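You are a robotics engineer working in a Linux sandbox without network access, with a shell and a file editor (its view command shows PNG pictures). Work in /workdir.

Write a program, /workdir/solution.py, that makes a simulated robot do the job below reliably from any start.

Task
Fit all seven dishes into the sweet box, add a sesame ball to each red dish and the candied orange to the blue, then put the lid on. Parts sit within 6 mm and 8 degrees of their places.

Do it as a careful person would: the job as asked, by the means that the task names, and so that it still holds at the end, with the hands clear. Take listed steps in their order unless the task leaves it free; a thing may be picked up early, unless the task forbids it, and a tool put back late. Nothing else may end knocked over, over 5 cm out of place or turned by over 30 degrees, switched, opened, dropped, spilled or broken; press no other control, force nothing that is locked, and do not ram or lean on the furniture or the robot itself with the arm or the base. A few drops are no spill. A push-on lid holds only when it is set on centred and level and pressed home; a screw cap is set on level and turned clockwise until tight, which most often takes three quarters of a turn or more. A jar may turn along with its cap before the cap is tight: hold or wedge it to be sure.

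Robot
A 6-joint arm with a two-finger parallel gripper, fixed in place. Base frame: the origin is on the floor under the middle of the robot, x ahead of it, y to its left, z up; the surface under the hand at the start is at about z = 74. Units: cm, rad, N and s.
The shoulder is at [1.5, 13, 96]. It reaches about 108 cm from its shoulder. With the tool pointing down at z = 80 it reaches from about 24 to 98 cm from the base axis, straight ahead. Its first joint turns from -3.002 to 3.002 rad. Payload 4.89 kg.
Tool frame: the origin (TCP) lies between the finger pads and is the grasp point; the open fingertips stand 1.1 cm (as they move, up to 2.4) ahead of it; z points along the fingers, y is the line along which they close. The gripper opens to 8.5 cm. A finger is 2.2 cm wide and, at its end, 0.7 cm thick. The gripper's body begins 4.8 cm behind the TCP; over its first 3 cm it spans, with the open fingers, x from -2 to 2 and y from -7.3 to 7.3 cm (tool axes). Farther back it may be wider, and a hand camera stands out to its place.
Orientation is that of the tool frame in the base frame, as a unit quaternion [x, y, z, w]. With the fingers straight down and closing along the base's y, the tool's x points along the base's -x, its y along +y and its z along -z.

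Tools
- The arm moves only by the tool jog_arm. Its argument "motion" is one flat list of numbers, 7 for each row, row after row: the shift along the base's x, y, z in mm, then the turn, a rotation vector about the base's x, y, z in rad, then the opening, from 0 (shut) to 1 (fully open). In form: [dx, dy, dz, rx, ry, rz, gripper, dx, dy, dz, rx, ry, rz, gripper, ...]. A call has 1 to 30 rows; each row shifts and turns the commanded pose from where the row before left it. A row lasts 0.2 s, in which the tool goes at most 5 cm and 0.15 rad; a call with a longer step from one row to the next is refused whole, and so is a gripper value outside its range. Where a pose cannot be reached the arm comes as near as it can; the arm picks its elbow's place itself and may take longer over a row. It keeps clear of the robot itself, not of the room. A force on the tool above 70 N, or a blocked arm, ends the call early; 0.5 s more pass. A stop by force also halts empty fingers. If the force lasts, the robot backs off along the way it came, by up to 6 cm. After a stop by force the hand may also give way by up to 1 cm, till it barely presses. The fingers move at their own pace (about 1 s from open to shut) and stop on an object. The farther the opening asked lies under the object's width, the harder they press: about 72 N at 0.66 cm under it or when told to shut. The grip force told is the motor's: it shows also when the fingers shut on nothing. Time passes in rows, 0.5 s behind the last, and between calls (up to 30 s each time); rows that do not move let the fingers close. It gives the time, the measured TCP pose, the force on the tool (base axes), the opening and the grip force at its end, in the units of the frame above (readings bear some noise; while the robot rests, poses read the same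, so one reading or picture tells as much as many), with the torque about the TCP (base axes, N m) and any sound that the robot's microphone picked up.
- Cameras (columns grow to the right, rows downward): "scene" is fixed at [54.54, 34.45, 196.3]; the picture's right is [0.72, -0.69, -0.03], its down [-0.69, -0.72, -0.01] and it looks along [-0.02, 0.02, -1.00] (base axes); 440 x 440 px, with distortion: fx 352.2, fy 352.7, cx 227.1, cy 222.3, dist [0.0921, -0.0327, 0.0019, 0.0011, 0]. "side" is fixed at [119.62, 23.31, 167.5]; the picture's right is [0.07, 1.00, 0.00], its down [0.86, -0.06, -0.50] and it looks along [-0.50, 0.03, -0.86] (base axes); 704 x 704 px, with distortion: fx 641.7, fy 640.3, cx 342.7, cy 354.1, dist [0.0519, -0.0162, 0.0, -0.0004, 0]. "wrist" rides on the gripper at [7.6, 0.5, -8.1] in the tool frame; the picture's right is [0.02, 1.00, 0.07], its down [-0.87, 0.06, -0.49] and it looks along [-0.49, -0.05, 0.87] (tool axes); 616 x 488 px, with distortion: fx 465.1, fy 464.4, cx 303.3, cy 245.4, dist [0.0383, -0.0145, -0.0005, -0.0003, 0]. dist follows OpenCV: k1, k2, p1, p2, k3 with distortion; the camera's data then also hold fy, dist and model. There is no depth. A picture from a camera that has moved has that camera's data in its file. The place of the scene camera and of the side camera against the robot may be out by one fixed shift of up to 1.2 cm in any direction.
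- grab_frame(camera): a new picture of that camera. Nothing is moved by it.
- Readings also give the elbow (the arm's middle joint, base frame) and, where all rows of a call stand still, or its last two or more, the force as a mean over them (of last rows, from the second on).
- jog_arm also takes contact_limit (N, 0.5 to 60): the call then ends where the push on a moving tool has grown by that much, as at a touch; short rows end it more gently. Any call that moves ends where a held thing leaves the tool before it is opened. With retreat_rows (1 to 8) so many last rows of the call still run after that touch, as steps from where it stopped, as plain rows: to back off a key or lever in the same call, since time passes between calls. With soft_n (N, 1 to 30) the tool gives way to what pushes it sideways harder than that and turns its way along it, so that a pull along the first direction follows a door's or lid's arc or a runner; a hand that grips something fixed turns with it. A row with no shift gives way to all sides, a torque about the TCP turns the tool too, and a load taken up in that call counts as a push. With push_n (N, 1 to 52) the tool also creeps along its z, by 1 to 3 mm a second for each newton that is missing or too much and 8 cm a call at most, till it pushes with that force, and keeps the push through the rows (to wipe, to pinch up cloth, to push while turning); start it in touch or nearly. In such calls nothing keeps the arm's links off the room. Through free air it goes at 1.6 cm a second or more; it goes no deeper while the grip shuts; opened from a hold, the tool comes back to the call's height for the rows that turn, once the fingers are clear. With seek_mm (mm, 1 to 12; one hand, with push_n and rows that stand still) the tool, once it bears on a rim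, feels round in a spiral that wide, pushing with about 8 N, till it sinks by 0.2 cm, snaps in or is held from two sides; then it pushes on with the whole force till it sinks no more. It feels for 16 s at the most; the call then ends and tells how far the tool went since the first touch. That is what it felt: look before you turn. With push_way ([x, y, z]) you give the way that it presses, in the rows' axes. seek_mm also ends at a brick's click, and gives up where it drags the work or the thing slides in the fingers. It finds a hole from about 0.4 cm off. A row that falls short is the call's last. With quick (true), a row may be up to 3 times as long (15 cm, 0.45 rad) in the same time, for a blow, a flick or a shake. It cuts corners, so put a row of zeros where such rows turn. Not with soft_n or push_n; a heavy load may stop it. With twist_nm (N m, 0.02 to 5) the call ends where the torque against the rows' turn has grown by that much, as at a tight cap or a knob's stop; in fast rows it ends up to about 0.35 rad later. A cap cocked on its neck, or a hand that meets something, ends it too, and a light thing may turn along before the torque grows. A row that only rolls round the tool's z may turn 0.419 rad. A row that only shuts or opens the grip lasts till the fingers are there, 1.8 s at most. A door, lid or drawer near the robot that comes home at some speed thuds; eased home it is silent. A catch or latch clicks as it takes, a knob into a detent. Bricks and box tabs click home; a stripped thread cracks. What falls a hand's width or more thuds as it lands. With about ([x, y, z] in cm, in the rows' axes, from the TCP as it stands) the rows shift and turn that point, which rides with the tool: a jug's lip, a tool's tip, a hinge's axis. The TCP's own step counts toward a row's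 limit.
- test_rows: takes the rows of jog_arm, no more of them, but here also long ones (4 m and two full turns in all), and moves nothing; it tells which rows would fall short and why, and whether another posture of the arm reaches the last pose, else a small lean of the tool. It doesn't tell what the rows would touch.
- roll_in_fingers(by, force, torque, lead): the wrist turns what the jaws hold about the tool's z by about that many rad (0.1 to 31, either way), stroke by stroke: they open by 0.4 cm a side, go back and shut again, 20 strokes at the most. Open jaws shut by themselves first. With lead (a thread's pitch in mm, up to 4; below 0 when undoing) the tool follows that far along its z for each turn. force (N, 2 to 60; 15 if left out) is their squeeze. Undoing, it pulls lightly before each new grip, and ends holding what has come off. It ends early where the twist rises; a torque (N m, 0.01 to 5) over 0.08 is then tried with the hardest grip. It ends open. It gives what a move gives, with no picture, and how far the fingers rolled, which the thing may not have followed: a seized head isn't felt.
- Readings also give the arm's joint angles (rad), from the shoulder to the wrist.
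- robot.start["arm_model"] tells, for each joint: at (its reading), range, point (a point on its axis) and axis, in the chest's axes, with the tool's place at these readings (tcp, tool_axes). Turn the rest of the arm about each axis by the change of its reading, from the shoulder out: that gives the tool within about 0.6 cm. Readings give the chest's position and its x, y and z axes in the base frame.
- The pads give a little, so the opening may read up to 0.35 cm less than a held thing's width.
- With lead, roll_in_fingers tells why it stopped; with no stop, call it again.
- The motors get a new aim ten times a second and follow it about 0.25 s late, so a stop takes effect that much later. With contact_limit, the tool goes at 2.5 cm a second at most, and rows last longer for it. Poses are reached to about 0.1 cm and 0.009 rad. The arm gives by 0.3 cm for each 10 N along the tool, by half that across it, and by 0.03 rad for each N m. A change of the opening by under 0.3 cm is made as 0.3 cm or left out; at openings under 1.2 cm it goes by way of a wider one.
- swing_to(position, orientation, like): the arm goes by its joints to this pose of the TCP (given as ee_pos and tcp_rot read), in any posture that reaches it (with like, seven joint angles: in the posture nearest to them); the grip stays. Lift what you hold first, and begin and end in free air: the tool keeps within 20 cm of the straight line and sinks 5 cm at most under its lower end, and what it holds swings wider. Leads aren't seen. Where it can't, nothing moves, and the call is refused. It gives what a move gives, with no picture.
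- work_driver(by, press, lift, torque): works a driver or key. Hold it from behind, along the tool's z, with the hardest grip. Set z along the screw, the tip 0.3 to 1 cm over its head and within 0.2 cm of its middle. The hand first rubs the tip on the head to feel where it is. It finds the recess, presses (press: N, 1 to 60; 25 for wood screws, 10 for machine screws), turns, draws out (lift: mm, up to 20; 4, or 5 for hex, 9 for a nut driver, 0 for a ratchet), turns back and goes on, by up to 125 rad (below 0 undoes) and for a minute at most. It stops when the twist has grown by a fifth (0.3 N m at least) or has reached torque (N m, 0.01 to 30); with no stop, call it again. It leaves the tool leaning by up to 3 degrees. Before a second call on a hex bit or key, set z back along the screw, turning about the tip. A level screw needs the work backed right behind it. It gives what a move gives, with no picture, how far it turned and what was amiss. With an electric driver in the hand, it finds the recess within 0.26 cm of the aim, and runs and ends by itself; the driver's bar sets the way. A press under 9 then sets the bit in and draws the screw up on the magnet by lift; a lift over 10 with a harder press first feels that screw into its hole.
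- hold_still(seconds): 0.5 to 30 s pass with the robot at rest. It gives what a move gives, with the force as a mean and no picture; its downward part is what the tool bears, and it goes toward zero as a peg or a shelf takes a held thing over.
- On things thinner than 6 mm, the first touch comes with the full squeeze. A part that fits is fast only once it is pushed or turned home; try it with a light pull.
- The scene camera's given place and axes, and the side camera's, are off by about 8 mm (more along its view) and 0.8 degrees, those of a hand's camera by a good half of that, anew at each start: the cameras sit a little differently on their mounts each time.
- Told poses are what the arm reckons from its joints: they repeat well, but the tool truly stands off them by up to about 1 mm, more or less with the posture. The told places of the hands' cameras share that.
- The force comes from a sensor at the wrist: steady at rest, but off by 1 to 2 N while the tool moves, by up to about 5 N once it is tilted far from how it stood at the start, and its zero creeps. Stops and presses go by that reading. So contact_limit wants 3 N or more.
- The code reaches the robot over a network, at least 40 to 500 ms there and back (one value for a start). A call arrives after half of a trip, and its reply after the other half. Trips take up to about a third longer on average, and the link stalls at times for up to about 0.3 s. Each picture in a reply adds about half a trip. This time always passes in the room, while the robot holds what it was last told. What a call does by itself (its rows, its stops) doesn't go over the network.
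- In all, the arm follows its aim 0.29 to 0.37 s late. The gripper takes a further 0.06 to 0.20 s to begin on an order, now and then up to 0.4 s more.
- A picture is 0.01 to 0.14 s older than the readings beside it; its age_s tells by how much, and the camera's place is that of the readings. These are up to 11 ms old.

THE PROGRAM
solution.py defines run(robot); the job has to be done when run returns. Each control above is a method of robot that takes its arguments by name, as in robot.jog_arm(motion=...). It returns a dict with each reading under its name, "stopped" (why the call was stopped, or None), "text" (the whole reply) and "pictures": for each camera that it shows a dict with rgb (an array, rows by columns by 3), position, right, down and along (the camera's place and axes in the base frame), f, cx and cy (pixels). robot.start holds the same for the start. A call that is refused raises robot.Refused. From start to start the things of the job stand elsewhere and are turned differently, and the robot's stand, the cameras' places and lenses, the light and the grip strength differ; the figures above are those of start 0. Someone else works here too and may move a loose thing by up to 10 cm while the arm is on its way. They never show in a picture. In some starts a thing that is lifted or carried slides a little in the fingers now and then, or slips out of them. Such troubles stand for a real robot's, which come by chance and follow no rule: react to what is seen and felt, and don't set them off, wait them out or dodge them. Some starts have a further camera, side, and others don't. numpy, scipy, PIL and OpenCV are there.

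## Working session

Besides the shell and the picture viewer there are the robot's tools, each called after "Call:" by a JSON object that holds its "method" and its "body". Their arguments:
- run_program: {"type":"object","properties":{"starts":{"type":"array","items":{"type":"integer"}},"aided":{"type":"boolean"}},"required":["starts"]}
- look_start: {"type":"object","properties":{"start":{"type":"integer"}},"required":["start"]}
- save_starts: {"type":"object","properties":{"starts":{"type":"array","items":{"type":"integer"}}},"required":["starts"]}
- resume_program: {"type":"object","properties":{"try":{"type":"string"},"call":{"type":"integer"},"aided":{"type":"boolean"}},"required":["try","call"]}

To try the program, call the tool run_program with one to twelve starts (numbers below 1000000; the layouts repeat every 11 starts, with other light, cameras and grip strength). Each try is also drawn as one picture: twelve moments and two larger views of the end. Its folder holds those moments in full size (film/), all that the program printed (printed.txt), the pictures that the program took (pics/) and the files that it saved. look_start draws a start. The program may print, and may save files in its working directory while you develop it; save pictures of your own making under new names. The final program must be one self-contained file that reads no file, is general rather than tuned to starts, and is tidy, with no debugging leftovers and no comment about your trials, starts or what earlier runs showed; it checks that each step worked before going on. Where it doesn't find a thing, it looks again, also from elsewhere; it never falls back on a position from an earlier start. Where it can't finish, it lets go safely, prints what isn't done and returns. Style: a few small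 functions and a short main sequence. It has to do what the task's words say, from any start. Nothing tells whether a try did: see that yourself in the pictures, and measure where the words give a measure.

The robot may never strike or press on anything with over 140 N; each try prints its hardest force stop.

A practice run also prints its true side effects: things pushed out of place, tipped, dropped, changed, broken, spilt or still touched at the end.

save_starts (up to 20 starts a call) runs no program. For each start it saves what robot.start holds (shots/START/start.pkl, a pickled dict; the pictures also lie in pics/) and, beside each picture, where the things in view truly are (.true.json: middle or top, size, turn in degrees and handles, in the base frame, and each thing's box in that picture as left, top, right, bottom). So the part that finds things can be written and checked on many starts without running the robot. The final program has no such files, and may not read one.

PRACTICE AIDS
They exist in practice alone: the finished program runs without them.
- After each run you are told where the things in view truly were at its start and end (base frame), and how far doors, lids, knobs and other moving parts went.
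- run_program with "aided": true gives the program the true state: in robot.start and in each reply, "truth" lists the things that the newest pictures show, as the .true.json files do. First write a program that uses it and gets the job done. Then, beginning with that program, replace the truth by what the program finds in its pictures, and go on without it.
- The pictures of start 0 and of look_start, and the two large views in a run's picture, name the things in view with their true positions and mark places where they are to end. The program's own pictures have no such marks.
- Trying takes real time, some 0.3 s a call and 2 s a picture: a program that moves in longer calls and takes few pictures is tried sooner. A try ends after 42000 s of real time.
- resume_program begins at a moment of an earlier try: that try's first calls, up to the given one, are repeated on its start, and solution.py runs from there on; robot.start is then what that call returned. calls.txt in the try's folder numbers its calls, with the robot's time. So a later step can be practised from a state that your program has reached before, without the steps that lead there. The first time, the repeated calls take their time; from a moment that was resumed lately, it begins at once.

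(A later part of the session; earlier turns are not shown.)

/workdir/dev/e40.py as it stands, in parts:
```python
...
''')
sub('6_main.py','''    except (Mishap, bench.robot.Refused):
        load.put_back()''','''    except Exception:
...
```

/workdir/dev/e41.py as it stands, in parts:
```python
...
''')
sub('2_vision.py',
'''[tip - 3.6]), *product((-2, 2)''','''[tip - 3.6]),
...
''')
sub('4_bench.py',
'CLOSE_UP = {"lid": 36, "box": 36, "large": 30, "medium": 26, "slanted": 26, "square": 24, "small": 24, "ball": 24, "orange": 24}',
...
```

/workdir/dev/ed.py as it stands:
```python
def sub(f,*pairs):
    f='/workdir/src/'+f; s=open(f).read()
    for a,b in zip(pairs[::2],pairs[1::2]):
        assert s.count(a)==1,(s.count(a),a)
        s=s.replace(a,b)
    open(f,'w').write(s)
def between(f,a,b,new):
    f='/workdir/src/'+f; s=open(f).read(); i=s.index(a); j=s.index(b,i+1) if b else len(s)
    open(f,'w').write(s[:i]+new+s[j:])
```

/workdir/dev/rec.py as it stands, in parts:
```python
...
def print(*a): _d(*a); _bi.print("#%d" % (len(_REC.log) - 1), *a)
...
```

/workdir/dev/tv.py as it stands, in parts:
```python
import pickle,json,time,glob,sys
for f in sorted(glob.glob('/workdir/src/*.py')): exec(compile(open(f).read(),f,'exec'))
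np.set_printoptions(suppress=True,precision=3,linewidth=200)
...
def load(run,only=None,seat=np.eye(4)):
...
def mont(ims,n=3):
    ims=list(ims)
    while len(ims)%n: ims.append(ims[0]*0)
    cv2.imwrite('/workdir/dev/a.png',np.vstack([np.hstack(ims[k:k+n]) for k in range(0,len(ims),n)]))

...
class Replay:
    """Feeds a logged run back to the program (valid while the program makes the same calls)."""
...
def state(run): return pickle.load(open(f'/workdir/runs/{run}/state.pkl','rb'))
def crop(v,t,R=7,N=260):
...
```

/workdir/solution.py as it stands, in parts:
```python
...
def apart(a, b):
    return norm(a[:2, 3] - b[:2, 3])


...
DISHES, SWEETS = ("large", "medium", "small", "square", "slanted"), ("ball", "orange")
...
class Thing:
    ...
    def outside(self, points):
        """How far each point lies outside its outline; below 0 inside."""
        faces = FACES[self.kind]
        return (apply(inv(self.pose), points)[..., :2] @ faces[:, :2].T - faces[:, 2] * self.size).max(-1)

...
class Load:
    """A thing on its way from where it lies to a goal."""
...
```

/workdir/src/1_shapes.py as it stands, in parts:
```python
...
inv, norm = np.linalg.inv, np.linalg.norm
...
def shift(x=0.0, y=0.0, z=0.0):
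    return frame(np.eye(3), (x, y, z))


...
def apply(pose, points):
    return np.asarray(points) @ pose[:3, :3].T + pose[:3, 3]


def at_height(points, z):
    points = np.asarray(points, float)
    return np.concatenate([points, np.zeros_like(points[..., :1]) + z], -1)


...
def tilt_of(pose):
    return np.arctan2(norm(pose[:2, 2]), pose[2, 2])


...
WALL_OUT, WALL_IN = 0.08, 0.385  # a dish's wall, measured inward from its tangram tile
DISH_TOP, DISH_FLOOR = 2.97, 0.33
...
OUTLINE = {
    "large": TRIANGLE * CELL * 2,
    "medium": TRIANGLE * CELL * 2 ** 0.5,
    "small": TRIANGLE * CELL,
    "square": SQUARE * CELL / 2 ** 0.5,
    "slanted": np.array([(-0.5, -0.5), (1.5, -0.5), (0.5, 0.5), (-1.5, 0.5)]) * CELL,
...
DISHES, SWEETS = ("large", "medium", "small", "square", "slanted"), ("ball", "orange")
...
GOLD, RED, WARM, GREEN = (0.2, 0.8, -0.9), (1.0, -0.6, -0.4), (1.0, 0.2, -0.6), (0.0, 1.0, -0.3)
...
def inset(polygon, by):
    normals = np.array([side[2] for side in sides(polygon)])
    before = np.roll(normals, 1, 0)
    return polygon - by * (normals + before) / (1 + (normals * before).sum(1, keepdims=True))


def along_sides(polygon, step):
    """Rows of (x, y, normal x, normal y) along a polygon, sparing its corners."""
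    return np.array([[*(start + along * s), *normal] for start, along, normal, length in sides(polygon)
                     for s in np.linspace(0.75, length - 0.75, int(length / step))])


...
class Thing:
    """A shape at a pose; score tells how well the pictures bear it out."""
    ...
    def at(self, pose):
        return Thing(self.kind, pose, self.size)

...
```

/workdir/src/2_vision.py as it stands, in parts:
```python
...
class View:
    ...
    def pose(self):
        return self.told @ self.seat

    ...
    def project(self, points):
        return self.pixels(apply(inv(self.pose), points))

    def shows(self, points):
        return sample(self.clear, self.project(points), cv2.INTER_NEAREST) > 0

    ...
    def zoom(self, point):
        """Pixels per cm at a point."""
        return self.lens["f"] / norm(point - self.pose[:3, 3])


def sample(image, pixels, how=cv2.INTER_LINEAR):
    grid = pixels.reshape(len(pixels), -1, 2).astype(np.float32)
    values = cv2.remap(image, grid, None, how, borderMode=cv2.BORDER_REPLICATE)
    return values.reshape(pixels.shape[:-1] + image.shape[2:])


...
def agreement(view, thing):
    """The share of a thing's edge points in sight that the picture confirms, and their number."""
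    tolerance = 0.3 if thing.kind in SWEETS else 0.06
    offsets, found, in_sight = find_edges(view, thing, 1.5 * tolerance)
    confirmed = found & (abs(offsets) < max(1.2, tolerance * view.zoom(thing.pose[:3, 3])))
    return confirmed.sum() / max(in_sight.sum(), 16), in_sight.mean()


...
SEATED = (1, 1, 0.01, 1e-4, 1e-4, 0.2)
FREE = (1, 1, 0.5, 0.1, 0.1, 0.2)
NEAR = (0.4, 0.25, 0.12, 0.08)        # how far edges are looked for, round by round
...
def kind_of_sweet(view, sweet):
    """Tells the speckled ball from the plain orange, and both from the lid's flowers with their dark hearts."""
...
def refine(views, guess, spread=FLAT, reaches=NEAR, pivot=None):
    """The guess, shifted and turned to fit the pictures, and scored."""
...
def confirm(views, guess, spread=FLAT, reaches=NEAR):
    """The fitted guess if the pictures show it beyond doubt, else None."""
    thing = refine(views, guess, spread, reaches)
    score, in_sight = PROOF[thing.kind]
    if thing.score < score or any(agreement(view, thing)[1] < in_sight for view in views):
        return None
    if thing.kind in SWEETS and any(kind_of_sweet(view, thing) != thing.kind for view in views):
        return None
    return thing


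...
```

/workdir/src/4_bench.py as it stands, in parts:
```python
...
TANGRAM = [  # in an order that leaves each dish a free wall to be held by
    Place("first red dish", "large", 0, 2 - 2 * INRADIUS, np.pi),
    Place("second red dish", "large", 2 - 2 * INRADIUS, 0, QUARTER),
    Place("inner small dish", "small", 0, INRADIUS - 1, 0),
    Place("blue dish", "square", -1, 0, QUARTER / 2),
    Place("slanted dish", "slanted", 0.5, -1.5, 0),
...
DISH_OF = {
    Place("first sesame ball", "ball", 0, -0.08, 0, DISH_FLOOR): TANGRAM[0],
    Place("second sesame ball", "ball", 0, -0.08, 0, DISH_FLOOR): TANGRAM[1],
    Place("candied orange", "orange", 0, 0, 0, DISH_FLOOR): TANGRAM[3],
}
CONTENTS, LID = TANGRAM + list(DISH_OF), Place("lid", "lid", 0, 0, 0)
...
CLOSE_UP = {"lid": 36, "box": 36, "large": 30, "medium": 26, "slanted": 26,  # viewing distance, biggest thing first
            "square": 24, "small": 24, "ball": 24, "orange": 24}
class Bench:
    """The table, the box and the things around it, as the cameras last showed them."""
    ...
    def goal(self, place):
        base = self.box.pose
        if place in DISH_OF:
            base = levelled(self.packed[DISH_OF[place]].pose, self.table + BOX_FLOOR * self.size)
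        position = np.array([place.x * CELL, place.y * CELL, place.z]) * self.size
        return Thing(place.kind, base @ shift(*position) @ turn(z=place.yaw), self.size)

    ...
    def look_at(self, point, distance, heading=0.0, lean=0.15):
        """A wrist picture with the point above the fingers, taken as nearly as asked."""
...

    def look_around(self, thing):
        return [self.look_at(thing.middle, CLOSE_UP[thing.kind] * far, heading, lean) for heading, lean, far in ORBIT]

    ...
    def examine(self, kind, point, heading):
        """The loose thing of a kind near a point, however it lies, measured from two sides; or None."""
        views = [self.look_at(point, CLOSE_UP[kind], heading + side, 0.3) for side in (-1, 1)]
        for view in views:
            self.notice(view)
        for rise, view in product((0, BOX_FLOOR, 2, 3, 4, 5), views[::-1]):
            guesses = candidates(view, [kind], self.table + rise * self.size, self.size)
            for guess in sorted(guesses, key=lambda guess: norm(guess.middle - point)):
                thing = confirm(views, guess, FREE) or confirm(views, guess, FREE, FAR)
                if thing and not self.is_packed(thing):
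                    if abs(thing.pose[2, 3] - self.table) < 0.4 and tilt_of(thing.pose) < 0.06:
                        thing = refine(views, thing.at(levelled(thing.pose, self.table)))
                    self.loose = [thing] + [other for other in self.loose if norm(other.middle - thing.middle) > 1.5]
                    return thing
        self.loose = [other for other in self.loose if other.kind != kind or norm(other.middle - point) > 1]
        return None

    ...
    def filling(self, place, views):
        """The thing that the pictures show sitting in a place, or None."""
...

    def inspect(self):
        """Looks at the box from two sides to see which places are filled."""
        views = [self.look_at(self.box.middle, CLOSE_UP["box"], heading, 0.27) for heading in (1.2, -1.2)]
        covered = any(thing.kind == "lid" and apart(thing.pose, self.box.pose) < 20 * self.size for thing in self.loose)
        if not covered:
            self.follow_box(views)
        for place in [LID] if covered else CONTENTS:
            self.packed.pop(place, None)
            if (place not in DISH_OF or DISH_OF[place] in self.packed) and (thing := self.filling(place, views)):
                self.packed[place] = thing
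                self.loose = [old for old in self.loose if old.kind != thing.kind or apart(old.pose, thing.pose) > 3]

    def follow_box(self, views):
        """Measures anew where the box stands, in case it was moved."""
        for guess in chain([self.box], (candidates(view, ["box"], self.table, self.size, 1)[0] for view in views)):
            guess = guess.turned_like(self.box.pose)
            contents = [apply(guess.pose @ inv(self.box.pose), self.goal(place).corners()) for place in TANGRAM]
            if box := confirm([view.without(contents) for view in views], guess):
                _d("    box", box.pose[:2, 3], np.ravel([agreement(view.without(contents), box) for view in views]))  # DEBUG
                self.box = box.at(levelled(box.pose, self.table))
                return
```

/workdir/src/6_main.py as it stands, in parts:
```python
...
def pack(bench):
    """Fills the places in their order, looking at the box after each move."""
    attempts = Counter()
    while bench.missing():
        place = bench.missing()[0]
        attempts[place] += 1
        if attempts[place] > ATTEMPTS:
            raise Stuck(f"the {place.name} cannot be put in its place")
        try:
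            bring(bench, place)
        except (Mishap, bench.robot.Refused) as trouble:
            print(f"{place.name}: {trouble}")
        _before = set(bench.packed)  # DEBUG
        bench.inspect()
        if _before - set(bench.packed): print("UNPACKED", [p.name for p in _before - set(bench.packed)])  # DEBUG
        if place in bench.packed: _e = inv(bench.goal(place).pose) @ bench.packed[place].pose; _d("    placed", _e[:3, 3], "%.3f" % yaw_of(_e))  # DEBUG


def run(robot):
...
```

View /workdir/dev/a.png

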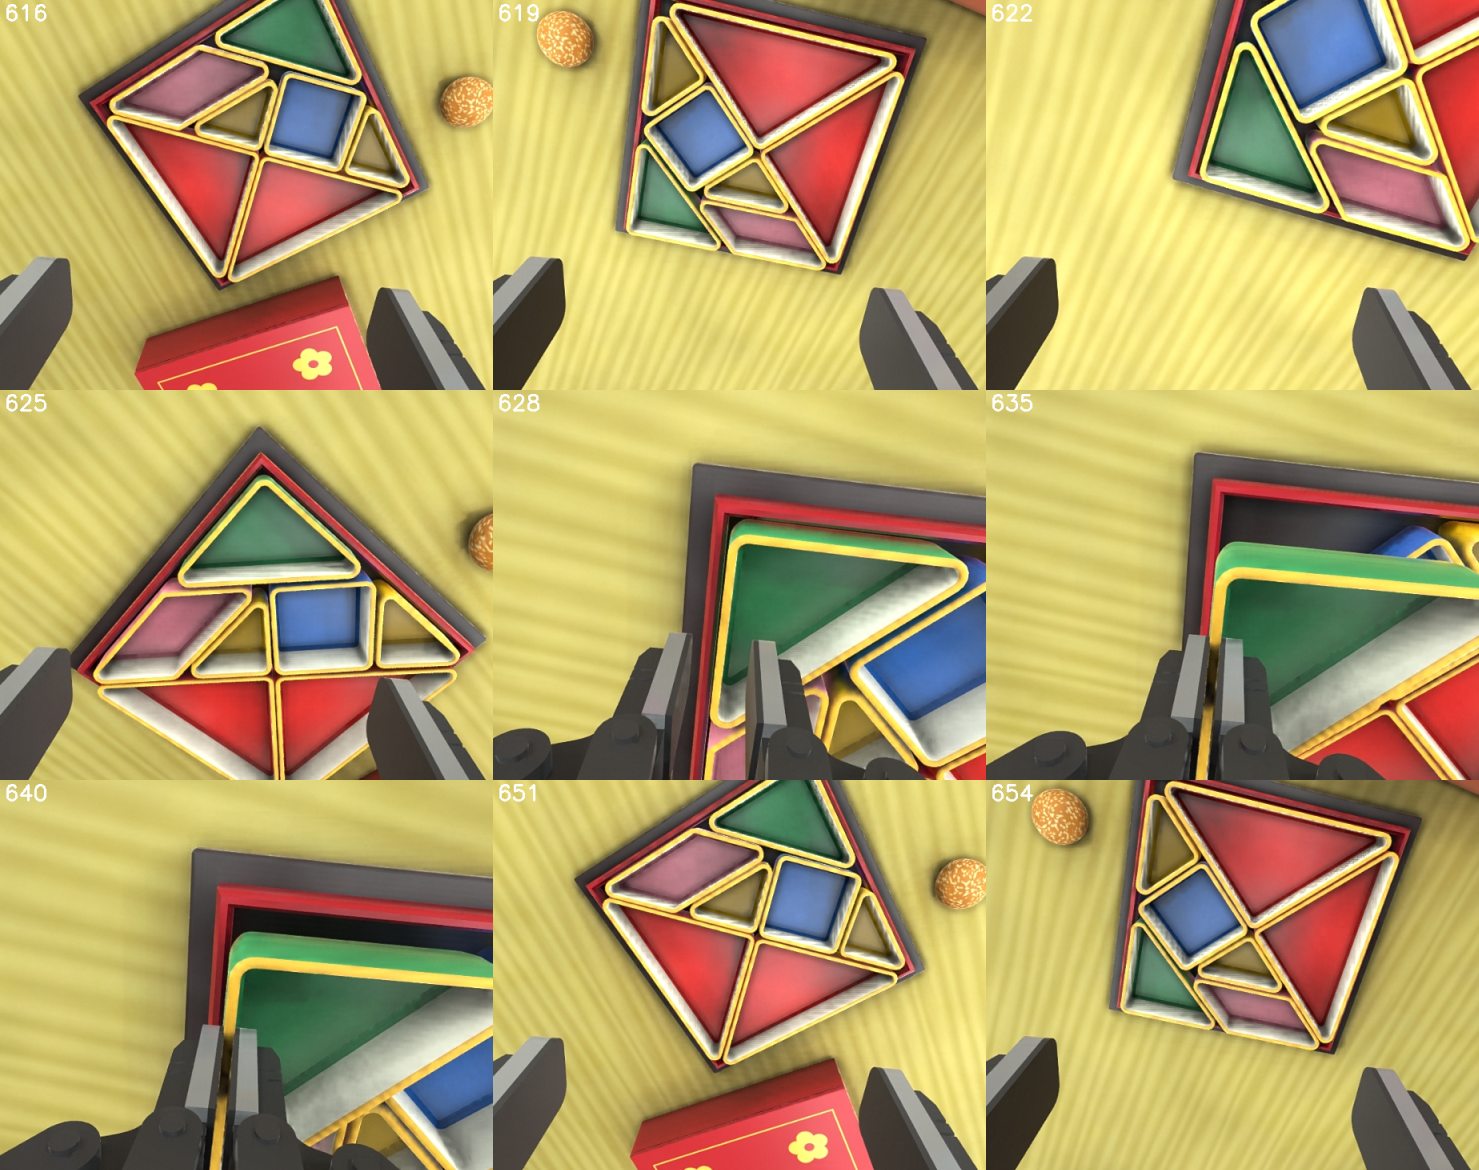

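Call:
{"method": "run_program", "body": {"starts": [227], "aided": true}}

```text
start 227: the program ran to its end; ended at 1040 s after 585 calls; force stops 0; side effects: none; picture: runs/020_start227/film.png
truly, at the start (base frame, cm): large dish middle [108.0, 13.7, 75.6], turned 170.0 degrees; large dish middle [109.3, -15.9, 75.6], turned 134.0 degrees; medium dish middle [91.0, -5.2, 75.6], turned -79.0 degrees; small dish middle [82.7, -14.7, 75.6], turned -39.0 degrees; small dish middle [59.2, 31.7, 75.6], turned -11.0 degrees; square dish middle [69.5, 65.9, 75.6], turned -121.0 degrees; slanted dish middle [67.4, -7.5, 75.6], turned 116.0 degrees; sesame ball middle [59.9, 13.9, 75.8], turned -175.0 degrees; sesame ball middle [56.0, 63.6, 75.8], turned -146.0 degrees; candied orange middle [46.4, 32.3, 74.9], turned 118.0 degrees; box lid middle [80.4, 44.1, 77.7], turned -168.0 degrees; sweet box middle [77.7, 14.9, 75.1], turned -69.0 degrees
truly, at the end (base frame, cm): large dish middle [82.4, 16.6, 76.4], turned 111.0 degrees; large dish middle [75.9, 19.8, 76.4], turned -159.0 degrees; medium dish middle [73.3, 5.3, 76.4], turned 156.0 degrees; small dish middle [78.7, 12.3, 76.4], turned 21.0 degrees; small dish middle [68.7, 16.8, 76.4], turned -69.0 degrees; square dish middle [73.0, 13.2, 76.4], turned -114.0 degrees; slanted dish middle [82.5, 8.7, 76.4], turned -159.0 degrees; sesame ball middle [59.9, 13.9, 75.8], turned -175.0 degrees; sesame ball middle [56.0, 63.6, 75.8], turned -146.0 degrees; candied orange middle [46.4, 32.3, 74.9], turned 118.0 degrees; box lid middle [80.4, 44.1, 77.7], turned -168.0 degrees; sweet box middle [77.7, 14.9, 75.1], turned -69.0 degrees
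#347    ['stopped in row 13: the held thing left the tool; the commanded pose is'] [89.65, -5.17, 87.19] 0.0
#351 medium dish: it is not in the fingers
#541    ['stopped in row 7: the held thing left the tool; the commanded pose is '] [74.99, 3.57, 86.26] 0.0
#545 medium dish: it is not in the fingers
#585 Stopped, as the medium dish cannot be put in its place. Not done: medium dish, first sesame ball, second sesame ball, candied orange, lid.
```

```bash
cd /workdir/dev && cat > t33.py <<'E'
exec(open('tv.py').read())
import collections
def _d(*a): pass
R=collections.defaultdict(list)
_fill=Bench.filling
def fill(self,place,views):
    out=_fill(self,place,views)
    t=out or refine(views,self.goal(place),SEATED,NEAR[1:])
    a=np.array([agreement(v,t) for v in views])
    R[(place.kind,out is not None)].append([a[:,0].min(),a[:,1].min(),a[:,1].max()])
    return out
Bench.filling=fill
for name in sys.argv[1:]:
    R.clear()
    try: run(Replay(name))
    except Done: pass
    print(name,' '.join('%s %.2f/%.2f/%.2f'%(k[0],*np.min(v,0)) for k,v in R.items() if k[1]))
    print('   rejected, best:',' '.join('%s %.2f/%.2f'%(k[0],*max(v)[:2]) for k,v in R.items() if not k[1]))
E
(python3 t33.py 020_start227 018_start102 018_start105 018_start121 018_start122 > /tmp/a.txt 2>&1 &  python3 t33.py 018_start124 018_start128 018_start130 018_start134 > /tmp/b.txt 2>&1; wait); cat /tmp/a.txt /tmp/b.txt | grep -v -e 'fingers' -e packed -e 'no longer'
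```

```text
Stopped, as the medium dish cannot be put in its place. Not done: medium dish, first sesame ball, second sesame ball, candied orange, lid.
020_start227 large 0.99/1.00/1.00 small 1.00/1.00/1.00 square 1.00/1.00/1.00 slanted 0.99/1.00/1.00
   rejected, best: large 0.41/0.99 small 0.41/1.00 square 0.18/1.00 slanted 0.30/1.00 medium 1.00/0.83 ball 0.42/1.00 orange 0.19/1.00
018_start102 large 0.98/1.00/1.00 small 0.95/1.00/1.00 square 0.99/1.00/1.00 slanted 0.98/1.00/1.00 medium 0.98/1.00/1.00 ball 1.00/1.00/1.00 orange 1.00/1.00/1.00 lid 1.00/1.00/1.00
   rejected, best: large 0.43/1.00 small 0.38/1.00 square 0.21/1.00 slanted 0.33/1.00 medium 0.35/1.00 ball 0.50/1.00 orange 0.35/1.00
018_start105 large 0.99/1.00/1.00 small 0.98/1.00/1.00 square 1.00/1.00/1.00 slanted 1.00/1.00/1.00 medium 1.00/1.00/1.00 ball 0.98/1.00/1.00 orange 1.00/1.00/1.00 lid 1.00/1.00/1.00
   rejected, best: large 0.40/1.00 small 0.26/1.00 square 0.25/1.00 slanted 0.46/1.00 medium 0.29/1.00 ball 0.35/1.00 orange 0.00/1.00
018_start121 large 1.00/1.00/1.00 small 1.00/1.00/1.00 square 1.00/1.00/1.00 slanted 0.99/1.00/1.00 medium 0.99/1.00/1.00 ball 1.00/1.00/1.00 orange 1.00/1.00/1.00 lid 1.00/1.00/1.00
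   rejected, best: large 0.05/1.00 small 0.31/1.00 square 0.21/1.00 slanted 0.14/1.00 medium 0.24/1.00 ball 0.23/1.00 orange 0.00/1.00
018_start122 large 0.99/1.00/1.00 small 1.00/1.00/1.00 square 1.00/1.00/1.00 slanted 0.99/1.00/1.00 medium 1.00/1.00/1.00 ball 1.00/1.00/1.00 orange 1.00/1.00/1.00 lid 1.00/1.00/1.00
   rejected, best: large 0.48/1.00 small 0.66/1.00 square 0.25/1.00 slanted 0.42/1.00 medium 0.55/1.00 ball 0.44/1.00 orange 0.21/1.00
018_start124 large 1.00/1.00/1.00 small 1.00/1.00/1.00 square 1.00/1.00/1.00 slanted 1.00/1.00/1.00 medium 1.00/1.00/1.00 ball 0.98/1.00/1.00 orange 1.00/1.00/1.00 lid 1.00/1.00/1.00
   rejected, best: large 0.41/1.00 small 0.41/1.00 square 0.20/1.00 slanted 0.20/1.00 medium 0.29/1.00 ball 0.27/1.00 orange 0.00/1.00
018_start128 large 0.98/1.00/1.00 small 0.98/1.00/1.00 square 1.00/1.00/1.00 slanted 0.98/1.00/1.00 medium 0.99/1.00/1.00 ball 1.00/1.00/1.00 orange 1.00/1.00/1.00 lid 0.97/1.00/1.00
   rejected, best: large 0.29/1.00 small 0.40/1.00 square 0.18/1.00 slanted 0.42/1.00 medium 0.45/1.00 ball 0.21/1.00 orange 0.00/1.00
018_start130 large 1.00/1.00/1.00 small 1.00/1.00/1.00 square 1.00/1.00/1.00 slanted 0.99/1.00/1.00 medium 1.00/1.00/1.00 ball 0.98/1.00/1.00 orange 0.94/1.00/1.00 lid 1.00/1.00/1.00
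   rejected, best: large 0.12/1.00 small 0.41/1.00 square 0.21/1.00 slanted 0.18/1.00 medium 0.28/1.00 ball 0.23/1.00 orange 0.00/1.00
018_start134 large 0.99/1.00/1.00 small 1.00/1.00/1.00 square 1.00/1.00/1.00 slanted 0.99/1.00/1.00 medium 0.99/1.00/1.00 ball 0.98/1.00/1.00 orange 1.00/1.00/1.00 lid 1.00/0.99/1.00
   rejected, best: large 0.00/1.00 small 0.45/1.00 square 0.20/1.00 slanted 0.01/1.00 medium 0.19/1.00 ball 0.29/1.00 orange 0.15/1.00
```

```bash
cd /workdir/dev && cat > e42.py <<'E'
from ed import *
sub('2_vision.py',
'''    if thing.score < score or any(agreement(view, thing)[1] < in_sight for view in views):
        return None
    if thing.kind in SWEETS and any(kind_of_sweet(view, thing) != thing.kind for view in views):
''','''    full_views = [view for view in views if agreement(view, thing)[1] >= in_sight]
    if thing.score < score or not full_views:
        return None
    if thing.kind in SWEETS and any(kind_of_sweet(view, thing) != thing.kind for view in full_views):
''')
sub('4_bench.py',
'''    def look_around(self, thing):''','''    def look_twice(self, kind, point, heading=0.0):
        return [self.look_at(point, CLOSE_UP[kind], heading + side, 0.3) for side in (-1, 1)]

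    def look_around(self, thing):''',
'''        views = [self.look_at(point, CLOSE_UP[kind], heading + side, 0.3) for side in (-1, 1)]
        for view''','''        views = self.look_twice(kind, point, heading)
        for view''')
between('4_bench.py','    def inspect(self):','    def follow_box','''    def inspect(self, newest):
        """Looks at the box to see which places are filled, and again from closer where a part seems to be gone."""
        views, expected = self.look_twice("box", self.box.middle), {newest, *self.packed}
        covered = any(thing.kind == "lid" and apart(thing.pose, self.box.pose) < 20 * self.size for thing in self.loose)
        if not covered:
            self.follow_box(views)
        for place in [LID] if covered else CONTENTS:
            self.packed.pop(place, None)
            if place in DISH_OF and DISH_OF[place] not in self.packed:
                continue
            thing = self.filling(place, views)
            if not thing and place in expected:
                thing = self.filling(place, self.look_twice(place.kind, self.goal(place).middle, 1.5))
            if thing:
                self.packed[place] = thing
                self.loose = [old for old in self.loose if old.kind != thing.kind or apart(old.pose, thing.pose) > 3]

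''')
sub('6_main.py','bench.inspect()','bench.inspect(place)')
E
python3 e42.py; cat > sab.py <<'E'

# practice only: opens the fingers part way along a carry
_SAB = {"kinds": KINDS, "p": PROB, "max": MAXN, "range": RANGE}
_carry = Load.carry
def _carry2(self):
    if "rng" not in _SAB: _SAB["rng"] = np.random.default_rng(int(_REC.start["pictures"]["wrist"]["rgb"][::50, ::50].sum())); _SAB["done"] = []
    g = _SAB["rng"]; k = self.thing.kind
    if k in _SAB["kinds"] and k not in _SAB["done"] and len(_SAB["done"]) < _SAB["max"] and g.random() < _SAB["p"]:
        _SAB["done"].append(k); real = _REC._r; f = g.uniform(*_SAB["range"]); w = (self.held_width + 1.0) / 8.5
        class Cut:
            def jog_arm(s, motion):
                rows = np.reshape(motion, (-1, 7)).copy(); n = int(round(8 + f * (len(rows) - 8))); o = rows[0, 6]; rows = rows[:n]; rows[-1:, 6] = w
                _REC._r = real
                real.jog_arm(motion=rows.ravel().tolist() + [0] * 6 + [w] + [0] * 6 + [w])
                r = dict(real.jog_arm(motion=[0] * 6 + [o])); r["stopped"] = "cut"
                print("DROP", k, "%.2f" % f, r["ee_pos"], "outside box %.1f" % _B.box.outside(np.array(r["ee_pos"])))
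                return r
        _REC._r = Cut()
    return _carry(self)
Load.carry = _carry2
E
cat > ../sab.sh <<'E'
#!/bin/bash
# usage: sab.sh KINDS PROB MAX RANGE
cd /workdir; ./build.sh; sed -e "s/KINDS/$1/; s/PROB/$2/; s/MAXN/$3/; s/RANGE/$4/" dev/sab.py >> solution.py; python3 -c "import solution"
E
chmod +x ../sab.sh; ../sab.sh 'DISHES' 0.5 2 '(0.4,1.0)'
```

```text
1166 ../solution.py
```

Call:
{"method": "run_program", "body": {"starts": [227,100,101,103,104,107], "aided": true}}

```text
start 227: the program ran to its end; ended at 454 s after 227 calls; force stops 0; side effects: none; picture: runs/021_start227/film.png
truly, at the start (base frame, cm): large dish middle [108.0, 13.7, 75.6], turned 170.0 degrees; large dish middle [109.3, -15.9, 75.6], turned 134.0 degrees; medium dish middle [91.0, -5.2, 75.6], turned -79.0 degrees; small dish middle [82.7, -14.7, 75.6], turned -39.0 degrees; small dish middle [59.2, 31.7, 75.6], turned -11.0 degrees; square dish middle [69.5, 65.9, 75.6], turned -121.0 degrees; slanted dish middle [67.4, -7.5, 75.6], turned 116.0 degrees; sesame ball middle [59.9, 13.9, 75.8], turned -175.0 degrees; sesame ball middle [56.0, 63.6, 75.8], turned -146.0 degrees; candied orange middle [46.4, 32.3, 74.9], turned 118.0 degrees; box lid middle [80.4, 44.1, 77.7], turned -168.0 degrees; sweet box middle [77.7, 14.9, 75.1], turned -69.0 degrees
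truly, at the end (base frame, cm): large dish middle [108.0, 13.7, 75.6], turned 170.0 degrees; large dish middle [119.1, -15.5, 75.6], turned 131.0 degrees; medium dish middle [91.0, -5.2, 75.6], turned -79.0 degrees; small dish middle [82.7, -14.7, 75.6], turned -39.0 degrees; small dish middle [59.2, 31.7, 75.6], turned -11.0 degrees; square dish middle [69.5, 65.9, 75.6], turned -121.0 degrees; slanted dish middle [67.4, -7.5, 75.6], turned 116.0 degrees; sesame ball middle [59.9, 13.9, 75.8], turned -175.0 degrees; sesame ball middle [56.0, 63.6, 75.8], turned -146.0 degrees; candied orange middle [46.4, 32.3, 74.9], turned 118.0 degrees; box lid middle [80.4, 44.1, 77.7], turned -168.0 degrees; sweet box middle [77.7, 14.9, 75.1], turned -69.0 degrees
#82 first red dish: it is no longer where it was
#101 first red dish: there is no way to take hold of it
#120 first red dish: there is no way to take hold of it
#139 first red dish: there is no way to take hold of it
#158 first red dish: there is no way to take hold of it
#177 first red dish: there is no way to take hold of it
#196 first red dish: there is no way to take hold of it
#215 first red dish: there is no way to take hold of it
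#227 Stopped, as the first red dish cannot be put in its place. Not done: first red dish, second red dish, inner small dish, blue dish, slanted dish, outer small dish, medium dish, first sesame ball, second sesame ball, candied orange, lid.

start 100: the program ran to its end; ended at 1201 s after 617 calls; force stops 0; side effects: none; picture: runs/021_start100/film.png
truly, at the start (base frame, cm): large dish middle [79.5, 36.1, 76.4], turned 163.0 degrees; large dish middle [93.6, 9.3, 76.4], turned -152.0 degrees; medium dish middle [38.2, 13.7, 76.4], turned -45.0 degrees; small dish middle [60.9, 15.8, 76.4], turned 157.0 degrees; small dish middle [23.4, 32.6, 76.4], turned 132.0 degrees; square dish middle [68.8, 7.0, 76.4], turned -80.0 degrees; slanted dish middle [57.2, -2.5, 76.4], turned -63.0 degrees; sesame ball middle [17.0, 72.4, 76.6], turned -77.0 degrees; sesame ball middle [36.6, 42.9, 76.6], turned 48.0 degrees; candied orange middle [26.1, 63.2, 75.8], turned -166.0 degrees; box lid middle [47.5, 69.2, 78.4], turned -111.0 degrees; sweet box middle [50.9, 33.3, 75.9], turned -55.0 degrees
truly, at the end (base frame, cm): large dish middle [54.8, 36.1, 77.1], turned 125.0 degrees; large dish middle [48.1, 37.3, 77.1], turned -144.0 degrees; medium dish middle [49.2, 23.8, 77.1], turned 170.0 degrees; small dish middle [52.3, 31.3, 77.1], turned 35.0 degrees; small dish middle [42.4, 32.9, 77.1], turned -55.0 degrees; square dish middle [47.1, 30.6, 77.1], turned 170.0 degrees; slanted dish middle [56.8, 28.9, 77.1], turned 35.0 degrees; sesame ball middle [47.5, 38.1, 77.7], turned 169.0 degrees; sesame ball middle [55.6, 36.7, 77.7], turned 37.0 degrees; candied orange middle [47.2, 30.7, 76.9], turned 170.0 degrees; box lid middle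 [50.9, 33.4, 79.1], turned -145.0 degrees; sweet box middle [50.9, 33.3, 75.9], turned -55.0 degrees
#84 DROP large 0.93 [52.65, 33.13, 87.38] outside box -9.6
#89 first red dish: it is not in the fingers
#231 DROP square 0.41 [60.2, 17.32, 87.36] outside box 7.5
#236 blue dish: it is not in the fingers
#329 outer small dish: it is no longer where it was
#615 The box is packed and closed.

start 101: the program ran to its end; ended at 830 s after 440 calls; force stops 0; side effects: none; picture: runs/021_start101/film.png
truly, at the start (base frame, cm): large dish middle [84.3, 43.3, 75.9], turned 53.0 degrees; large dish middle [90.4, 11.2, 75.9], turned -146.0 degrees; medium dish middle [71.2, 21.5, 75.9], turned 105.0 degrees; small dish middle [25.9, 75.5, 75.9], turned -44.0 degrees; small dish middle [25.1, 49.9, 75.9], turned -26.0 degrees; square dish middle [43.3, 31.0, 75.9], turned -51.0 degrees; slanted dish middle [60.4, 20.1, 75.9], turned -18.0 degrees; sesame ball middle [66.6, 2.6, 76.1], turned -90.0 degrees; sesame ball middle [32.7, 60.6, 76.1], turned 106.0 degrees; candied orange middle [11.4, 62.6, 75.2], turned 133.0 degrees; box lid middle [52.5, 82.6, 78.0], turned 123.0 degrees
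truly, at the end (base frame, cm): large dish middle [62.2, 51.8, 76.7], turned 172.0 degrees; large dish middle [56.3, 47.3, 76.7], turned -98.0 degrees; medium dish middle [71.2, 21.5, 75.9], turned 105.0 degrees; small dish middle [56.2, 64.4, 76.1], turned -22.0 degrees; small dish middle [64.0, 46.3, 76.7], turned 82.0 degrees; square dish middle [60.7, 41.7, 76.7], turned -53.0 degrees; slanted dish middle [69.2, 48.0, 76.7], turned 82.0 degrees; sesame ball middle [66.6, 2.6, 76.1], turned -90.0 degrees; sesame ball middle [32.7, 60.6, 76.1], turned 106.0 degrees; candied orange middle [11.4, 62.6, 75.2], turned 133.0 degrees; box lid middle [52.5, 82.7, 78.0], turned 122.0 degrees; sweet box middle [61.4, 46.7, 75.4], turned -8.0 degrees
#84 DROP large 0.60 [72.67, 45.85, 87.52] outside box -0.5
#89 first red dish: it is not in the fingers
#184 DROP small 0.86 [53.03, 58.39, 87.43] outside box -1.3
#189 inner small dish: it is not in the fingers
#438 Stopped, as no small part is to be seen. Not done: outer small dish, medium dish, first sesame ball, second sesame ball, candied orange, lid.

start 103: the program ran to its end; ended at 1932 s after 1223 calls; force stops 0; side effects: sweet small was dropped, not set down; picture: runs/021_start103/film.png
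truly, at the start (base frame, cm): large dish middle [72.3, 29.4, 75.0], turned 71.0 degrees; large dish middle [70.2, 59.6, 75.0], turned -151.0 degrees; medium dish middle [42.5, 77.3, 75.0], turned -76.0 degrees; small dish middle [29.0, 31.6, 75.0], turned 83.0 degrees; small dish middle [51.9, 74.4, 75.0], turned -102.0 degrees; square dish middle [54.0, 29.4, 75.0], turned 155.0 degrees; slanted dish middle [58.8, 48.3, 75.0], turned -158.0 degrees; sesame ball middle [12.6, 53.6, 75.2], turned 1.0 degrees; sesame ball middle [-0.8, 47.8, 75.2], turned 48.0 degrees; candied orange middle [-12.5, 84.9, 74.3], turned 10.0 degrees; box lid middle [9.2, 82.9, 77.2], turned 107.0 degrees; sweet box middle [33.4, 55.3, 74.5], turned -18.0 degrees
truly, at the end (base frame, cm): large dish middle [35.0, 60.3, 75.8], turned 162.0 degrees; large dish middle [28.2, 56.9, 75.8], turned -107.0 degrees; medium dish middle [42.3, 77.4, 75.0], turned -78.0 degrees; small dish middle [36.1, 54.5, 75.8], turned 72.0 degrees; small dish middle [46.2, 70.0, 75.2], turned -34.0 degrees; square dish middle [31.9, 50.3, 75.8], turned -153.0 degrees; slanted dish middle [41.6, 55.3, 75.8], turned -108.0 degrees; sesame ball middle [12.6, 53.6, 75.2], turned 1.0 degrees; sesame ball middle [-0.8, 47.8, 75.2], turned 48.0 degrees; candied orange middle [-12.5, 84.9, 74.3], turned 10.0 degrees; box lid middle [9.2, 82.9, 77.2], turned 107.0 degrees; sweet box middle [33.4, 55.3, 74.5], turned -18.0 degrees
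#84 DROP large 0.63 [41.1, 56.64, 86.83] outside box -5.3
#89 first red dish: it is not in the fingers
#149    ['stopped in row 11: the held thing left the tool; the commanded pose is'] [66.69, 31.95, 86.83] 0.0
#153 second red dish: it is not in the fingers
#213 DROP small 0.74 [45.77, 66.7, 86.77] outside box 2.4
#218 inner small dish: it is not in the fingers
#439 outer small dish: it is no longer where it was
#549 outer small dish: it is no longer where it was
#659 outer small dish: it is no longer where it was
#769 outer small dish: it is no longer where it was
#879 outer small dish: it is no longer where it was
#989 outer small dish: it is no longer where it was
#1099 outer small dish: it is no longer where it was
#1209 outer small dish: it is no longer where it was
#1221 Stopped, as the outer small dish cannot be put in its place. Not done: outer small dish, medium dish, first sesame ball, second sesame ball, candied orange, lid.

start 104: the program ran to its end; ended at 1029 s after 616 calls; force stops 0; side effects: none; picture: runs/021_start104/film.png
truly, at the start (base frame, cm): large dish middle [62.4, 61.0, 76.1], turned 125.0 degrees; large dish middle [88.6, 36.1, 76.1], turned 69.0 degrees; medium dish middle [60.3, 23.1, 76.1], turned 122.0 degrees; small dish middle [4.1, 79.1, 76.1], turned 37.0 degrees; small dish middle [11.5, 44.1, 76.1], turned 16.0 degrees; square dish middle [74.5, 14.8, 76.1], turned 79.0 degrees; slanted dish middle [66.4, 31.4, 76.1], turned 167.0 degrees; sesame ball middle [23.6, 36.2, 76.3], turned -48.0 degrees; sesame ball middle [49.9, 25.2, 76.3], turned -18.0 degrees; candied orange middle [8.3, 50.4, 75.5], turned -29.0 degrees; box lid middle [27.6, 76.0, 78.1], turned 128.0 degrees; sweet box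 middle [39.3, 51.2, 75.6], turned -53.0 degrees
truly, at the end (base frame, cm): large dish middle [43.1, 54.0, 76.8], turned 127.0 degrees; large dish middle [36.5, 55.1, 76.8], turned -143.0 degrees; medium dish middle [38.0, 41.6, 76.8], turned 172.0 degrees; small dish middle [40.8, 49.2, 76.8], turned 36.0 degrees; small dish middle [30.7, 50.7, 76.8], turned -54.0 degrees; square dish middle [35.7, 48.5, 76.8], turned 172.0 degrees; slanted dish middle [45.4, 47.0, 76.8], turned -143.0 degrees; sesame ball middle [44.0, 54.6, 77.4], turned -70.0 degrees; sesame ball middle [35.9, 56.0, 77.4], turned 51.0 degrees; candied orange middle [35.7, 48.5, 76.6], turned -59.0 degrees; box lid middle [39.3, 51.2, 78.8], turned 127.0 degrees; sweet box middle [39.3, 51.2, 75.6], turned -53.0 degrees
#87 first red dish: motion must be a list of 7 to 210 entries
#216 DROP square 0.76 [44.59, 45.49, 87.18] outside box -3.2
#221 blue dish: it is not in the fingers
#576 lid: it is no longer where it was
#614 The box is packed and closed.

start 107: the program ran to its end; ended at 843 s after 483 calls; force stops 0; side effects: none; picture: runs/021_start107/film.png
truly, at the start (base frame, cm): large dish middle [89.1, 50.0, 76.2], turned -14.0 degrees; large dish middle [92.8, 3.6, 76.2], turned -177.0 degrees; medium dish middle [68.6, -0.3, 76.2], turned -169.0 degrees; small dish middle [67.3, 14.0, 76.2], turned -142.0 degrees; small dish middle [37.4, 35.7, 76.2], turned 5.0 degrees; square dish middle [46.7, 42.1, 76.2], turned 8.0 degrees; slanted dish middle [80.8, 19.4, 76.2], turned -83.0 degrees; sesame ball middle [51.3, 24.4, 76.4], turned 144.0 degrees; sesame ball middle [29.2, 62.0, 76.4], turned -7.0 degrees; candied orange middle [26.2,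 50.5, 75.5], turned 48.0 degrees; box lid middle [65.0, 67.8, 78.3], turned -56.0 degrees; sweet box middle [66.7, 33.6, 75.7], turned -54.0 degrees
truly, at the end (base frame, cm): 
#84 DROP large 0.78 [72.92, 41.72, 87.94] outside box -2.2
#89 first red dish: it is not in the fingers
#228 DROP small 0.57 [68.82, 19.65, 87.82] outside box 0.6
#233 inner small dish: it is not in the fingers
#481 Stopped, as no small part is to be seen. Not done: outer small dish, medium dish, first sesame ball, second sesame ball, candied orange, lid.
```

```bash
cd /workdir/dev && cat > t34.py <<'E'
exec(open('tv.py').read())
ims=[]
for run in ('021_start101','021_start103','021_start107'):
    st=state(run); log,views=load(run,only=range(190,440),seat=st['seat'])
    T={}
    for v in views:
        for x in v.truth or []:
            if 'small' in x['name'] and (x.get('tilt') or 0)>20: T[tuple(np.round(x['centre']))]=x
    print(run,[(x['centre'],x.get('tilt'),x['yaw']) for x in T.values()])
    if not T: continue
    c=np.array(list(T.values())[-1]['centre'])
    vs=[v for v in views if v.shows(c[None])[0]]
    vs.sort(key=lambda v:norm(v.project(c)-(308,200)))
    seen=[]
    for v in vs:
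        if all(norm(v.pose[:3,3]-o)>5 for o in seen) and len(seen)<4:
            seen.append(v.pose[:3,3]); p=v.project(c); k=170/(8*v.zoom(c))
            ims.append(cv2.warpAffine(v.rgb[:,:,::-1].astype(np.uint8),np.array([[k,0,170-k*p[0]],[0,k,170-k*p[1]]]),(340,340),flags=cv2.INTER_CUBIC))
    while len(ims)%4: ims.append(ims[0]*0)
mont(ims,4)
log=pickle.load(open('../runs/021_start227/log.pkl','rb')); print(log[0][2]['chest position'],log[0][2]['arm_model']['point'][0])
E
python3 t34.py; grep -n "outer small dish at" ../runs/021_start103/debug.txt | head -3;  grep "hover" ../runs/021_start103/debug.txt | tail -2; head -5 ../runs/021_start227/debug.txt
```

```text
021_start101 [([56.2, 64.4, 76.1], 90, -22.0)]
021_start103 [([46.2, 70.0, 75.2], 90, -34.0)]
021_start107 []
[0.01, 0.01, 96.0] [6.0, 0.0, 0.0]
74:#434 outer small dish at [25.881 49.181 74.412] tilt 0.00 to [25.882 49.015 74.075]
78:#544 outer small dish at [25.926 49.183 74.38 ] tilt 0.00 to [25.872 49.031 74.075]
82:#654 outer small dish at [25.941 49.197 74.419] tilt 0.00 to [25.905 49.002 74.075]
#1097     hover 0.63 [ 0.065  0.043 -0.013]
#1207     hover 0.66 [ 0.041  0.054 -0.013]
#71 table 74.02 size 1.078 11
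#77 first red dish at [109.722 -15.4    74.024] tilt 0.60 to [54.    45.    74.024]
#80     hover 0.20 [0.057 0.366 0.002]
#82 first red dish: it is no longer where it was
#88     box [77.587 14.943] [1.    0.206 1.    0.198]
```

View /workdir/dev/a.png

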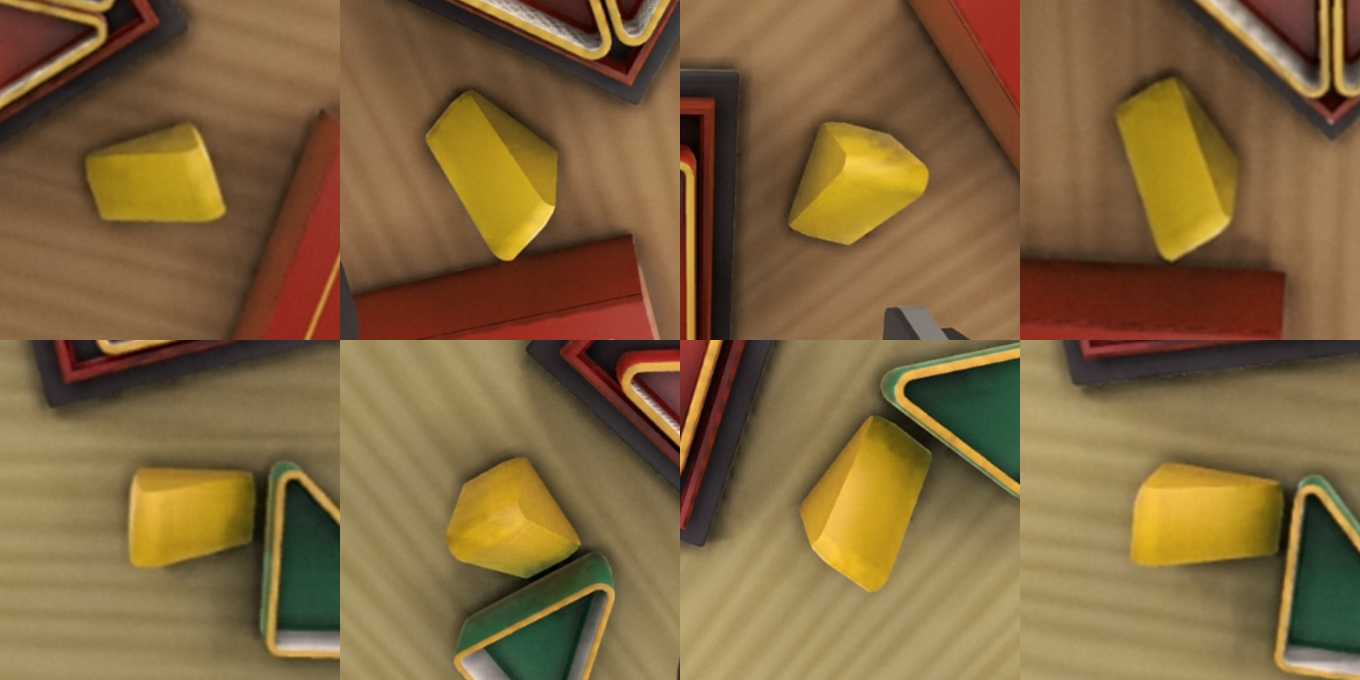

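```bash
cd /workdir/dev && cat t7.py | head -30; cat > t35.py <<'E'
exec(open('tv.py').read())
run='021_start103'; st=state(run); log,views=load(run,only=[431,434,437],seat=st['seat'])
b=Bench.__new__(Bench); b.box=Thing('box',st['box'],st['size']); b.packed={}
g=b.goal(TANGRAM[5]); t=refine(views[:2],g.at(shift(z=.3)@g.pose),FREE); print(t.score,t.pose[:3,3],tilt_of(t.pose))
u=refine(views[:2],b.goal(TANGRAM[2]),FREE)
for x in (t,u):
  for v in views[:2]:
    p=apply(x.pose,at_height(along_sides(inset(OUTLINE[x.kind],(WALL_IN+WALL_OUT)/2),.5)[:,:2],DISH_TOP)*x.size)
    print((sample(v.rgb,v.project(p))@GOLD).round())
mont([crop(v,t,7,400) for v in views],3)
E
python3 t35.py
```

```text
from tv import *
class FR:
    def __init__(s,i): s.start=pickle.load(open(f'../shots/{i}/start.pkl','rb'))
    def grab_frame(s,camera): return s.start
for i in range(11):
    T,z,s=truth(i); b=Bench(FR(i)); bx=[t for t in T if t.kind=='box']
    b.box=bx[0] if bx else candidates(b.grab('side'),['box'],z,s,1)[0]
    b.loose=[t for t in T if t.kind!='box']; b.ground=[p for t in T+[b.box] for p in t.foot()[:,:2]]
    out=[]; t0=time.time()
    for p in CONTENTS+[LID]:
        for k in range(3):
            t=max((t for t in b.loose if t.kind==p.kind),key=lambda t:norm(t.middle[:2]))
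            c=best_transfer(b,t,b.goal(p),b.others(t))[0]
            try: g,goal=plan(b,t,p)
            except Mishap: out.append('FAIL'+p.kind); break
            st=b.box.outside(goal.middle)>0
            out.append('%s%s %.2f(%.1f)'%('STAGE-' if st else '',p.kind[:3],tilt_of(g@DOWN),c))
            t.pose=goal.pose
            if not st: break
        b.loose.remove(t); b.packed[p]=b.goal(p)
    print(i,' '.join(out),'%.0fs'%(time.time()-t0))
0.0 [25.957 49.173 74.339] 0.006655012491079296
[63. 62. 66. 64. 64. 64. 63. 64. 64. 62. 63. 62. 63. 64. 65. 64. 49. 23.  1.  4.  3.  4.  4.  4.  5.  4.  4.  3.  3.  5.  4.  4.  3.  3.  5. 10. 14. 25.]
[106.   4.   3.   3.   3.   3.   4.   2.   4.   1.   2.   2.   3.   2.   1.  -6.   3.   1.   3.   1.   1.   2.   1.   1.   2.   2.   2.   3.   4.   6.  40.  95. 115. 113.  75.  20.  14.  17.]
[ 24. 106. 107. 104. 105. 112. 103. 112. 104. 105. 110. 113. 112. 108. 111.  36.  45. 100. 102. 102.  96.  95. 100. 110. 106. 102. 108. 109. 102. 108. 102. 105. 108. 103. 111. 101. 104.  22.]
[ 20. 101. 108. 106. 108. 108. 105. 106.  95. 104. 110. 107. 110. 109. 107.  17.  19.  93. 105. 107. 109. 112. 110. 105. 112. 114. 109. 101. 105. 103. 107. 105. 100. 103. 108. 111. 106.  42.]
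```

View /workdir/dev/a.png

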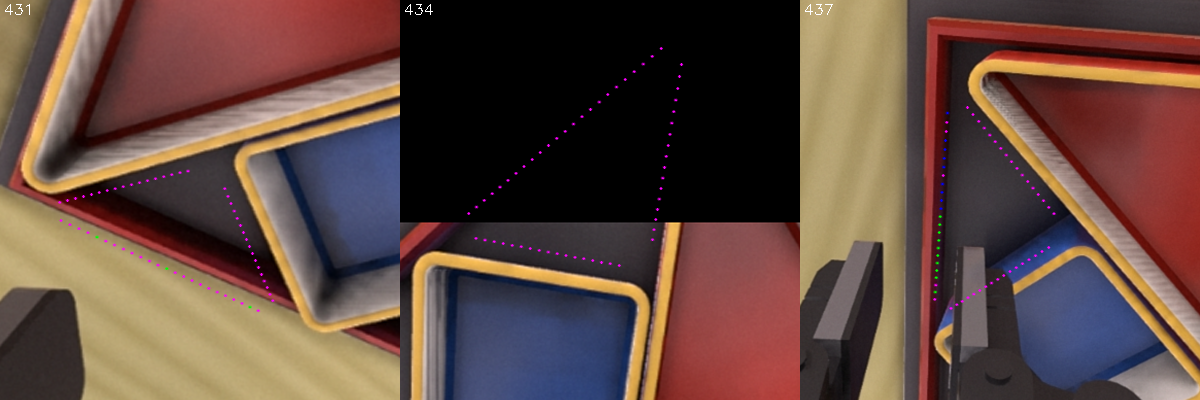

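```bash
cd /workdir/dev && cat > t36.py <<'E'
import sys
src=open('tv.py').read()
if sys.argv[1]=='old': src=src.replace('/workdir/src/','/workdir/src_018/')
exec(src)
import collections
def _d(*a): pass
def print2(*a): sys.stdout.write(' '.join(map(str,a))+'\n')
def print(*a): pass
R=collections.defaultdict(list)
_c=confirm
def confirm(views,guess,*a):
    x=_c(views,guess,*a)
    if x and x.kind in DISHES:
        for v in views:
            p=apply(x.pose,at_height(along_sides(inset(OUTLINE[x.kind],(WALL_IN+WALL_OUT)/2),.5)[:,:2],DISH_TOP)*x.size)
            g=(sample(v.rgb,v.project(p))@GOLD)[v.shows(p)]
            R[x.kind].append(np.percentile(g,25)/np.percentile(g,75))
    return x
for name in sys.argv[2:]:
    R.clear()
    try: run(Replay(name))
    except Done: pass
    print2(name,' '.join('%s %s'%(k,np.sort(v)[:2].round(2)) for k,v in R.items()))
E
(python3 t36.py old 020_start227 018_start102 018_start105 018_start121 018_start122 > /tmp/a.txt 2>&1 &  python3 t36.py old 018_start124 018_start128 018_start130 018_start134 > /tmp/b.txt 2>&1; wait); cat /tmp/a.txt /tmp/b.txt
```

```text
020_start227 medium [0.94 0.94] small [0.9  0.91] square [0.94 0.94] large [0.85 0.87] slanted [0.85 0.86]
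018_start102 square [0.85 0.85] small [0.72 0.75] medium [0.81 0.81] slanted [0.86 0.87] large [0.78 0.81]
018_start105 medium [0.82 0.84] slanted [0.89 0.9 ] small [0.74 0.78] large [0.77 0.77] square [0.79 0.85]
018_start121 slanted [0.89 0.89] medium [0.87 0.89] square [0.87 0.89] small [0.84 0.84] large [0.87 0.87]
018_start122 large [0.86 0.86] small [0.73 0.83] medium [0.33 0.33] slanted [0.87 0.89] square [0.82 0.88]
018_start124 slanted [0.89 0.89] square [0.11 0.9 ] small [0.78 0.79] medium [0.85 0.88] large [0.86 0.87]
018_start128 large [0.82 0.84] medium [0.85 0.87] slanted [0.87 0.89] small [0.79 0.83] square [0.81 0.86]
018_start130 square [0.9 0.9] small [0.83 0.83] slanted [0.87 0.87] large [0.86 0.87] medium [0.87 0.87]
018_start134 square [0.9 0.9] small [0.82 0.85] large [0.84 0.86] medium [0.89 0.89] slanted [0.91 0.91]
```

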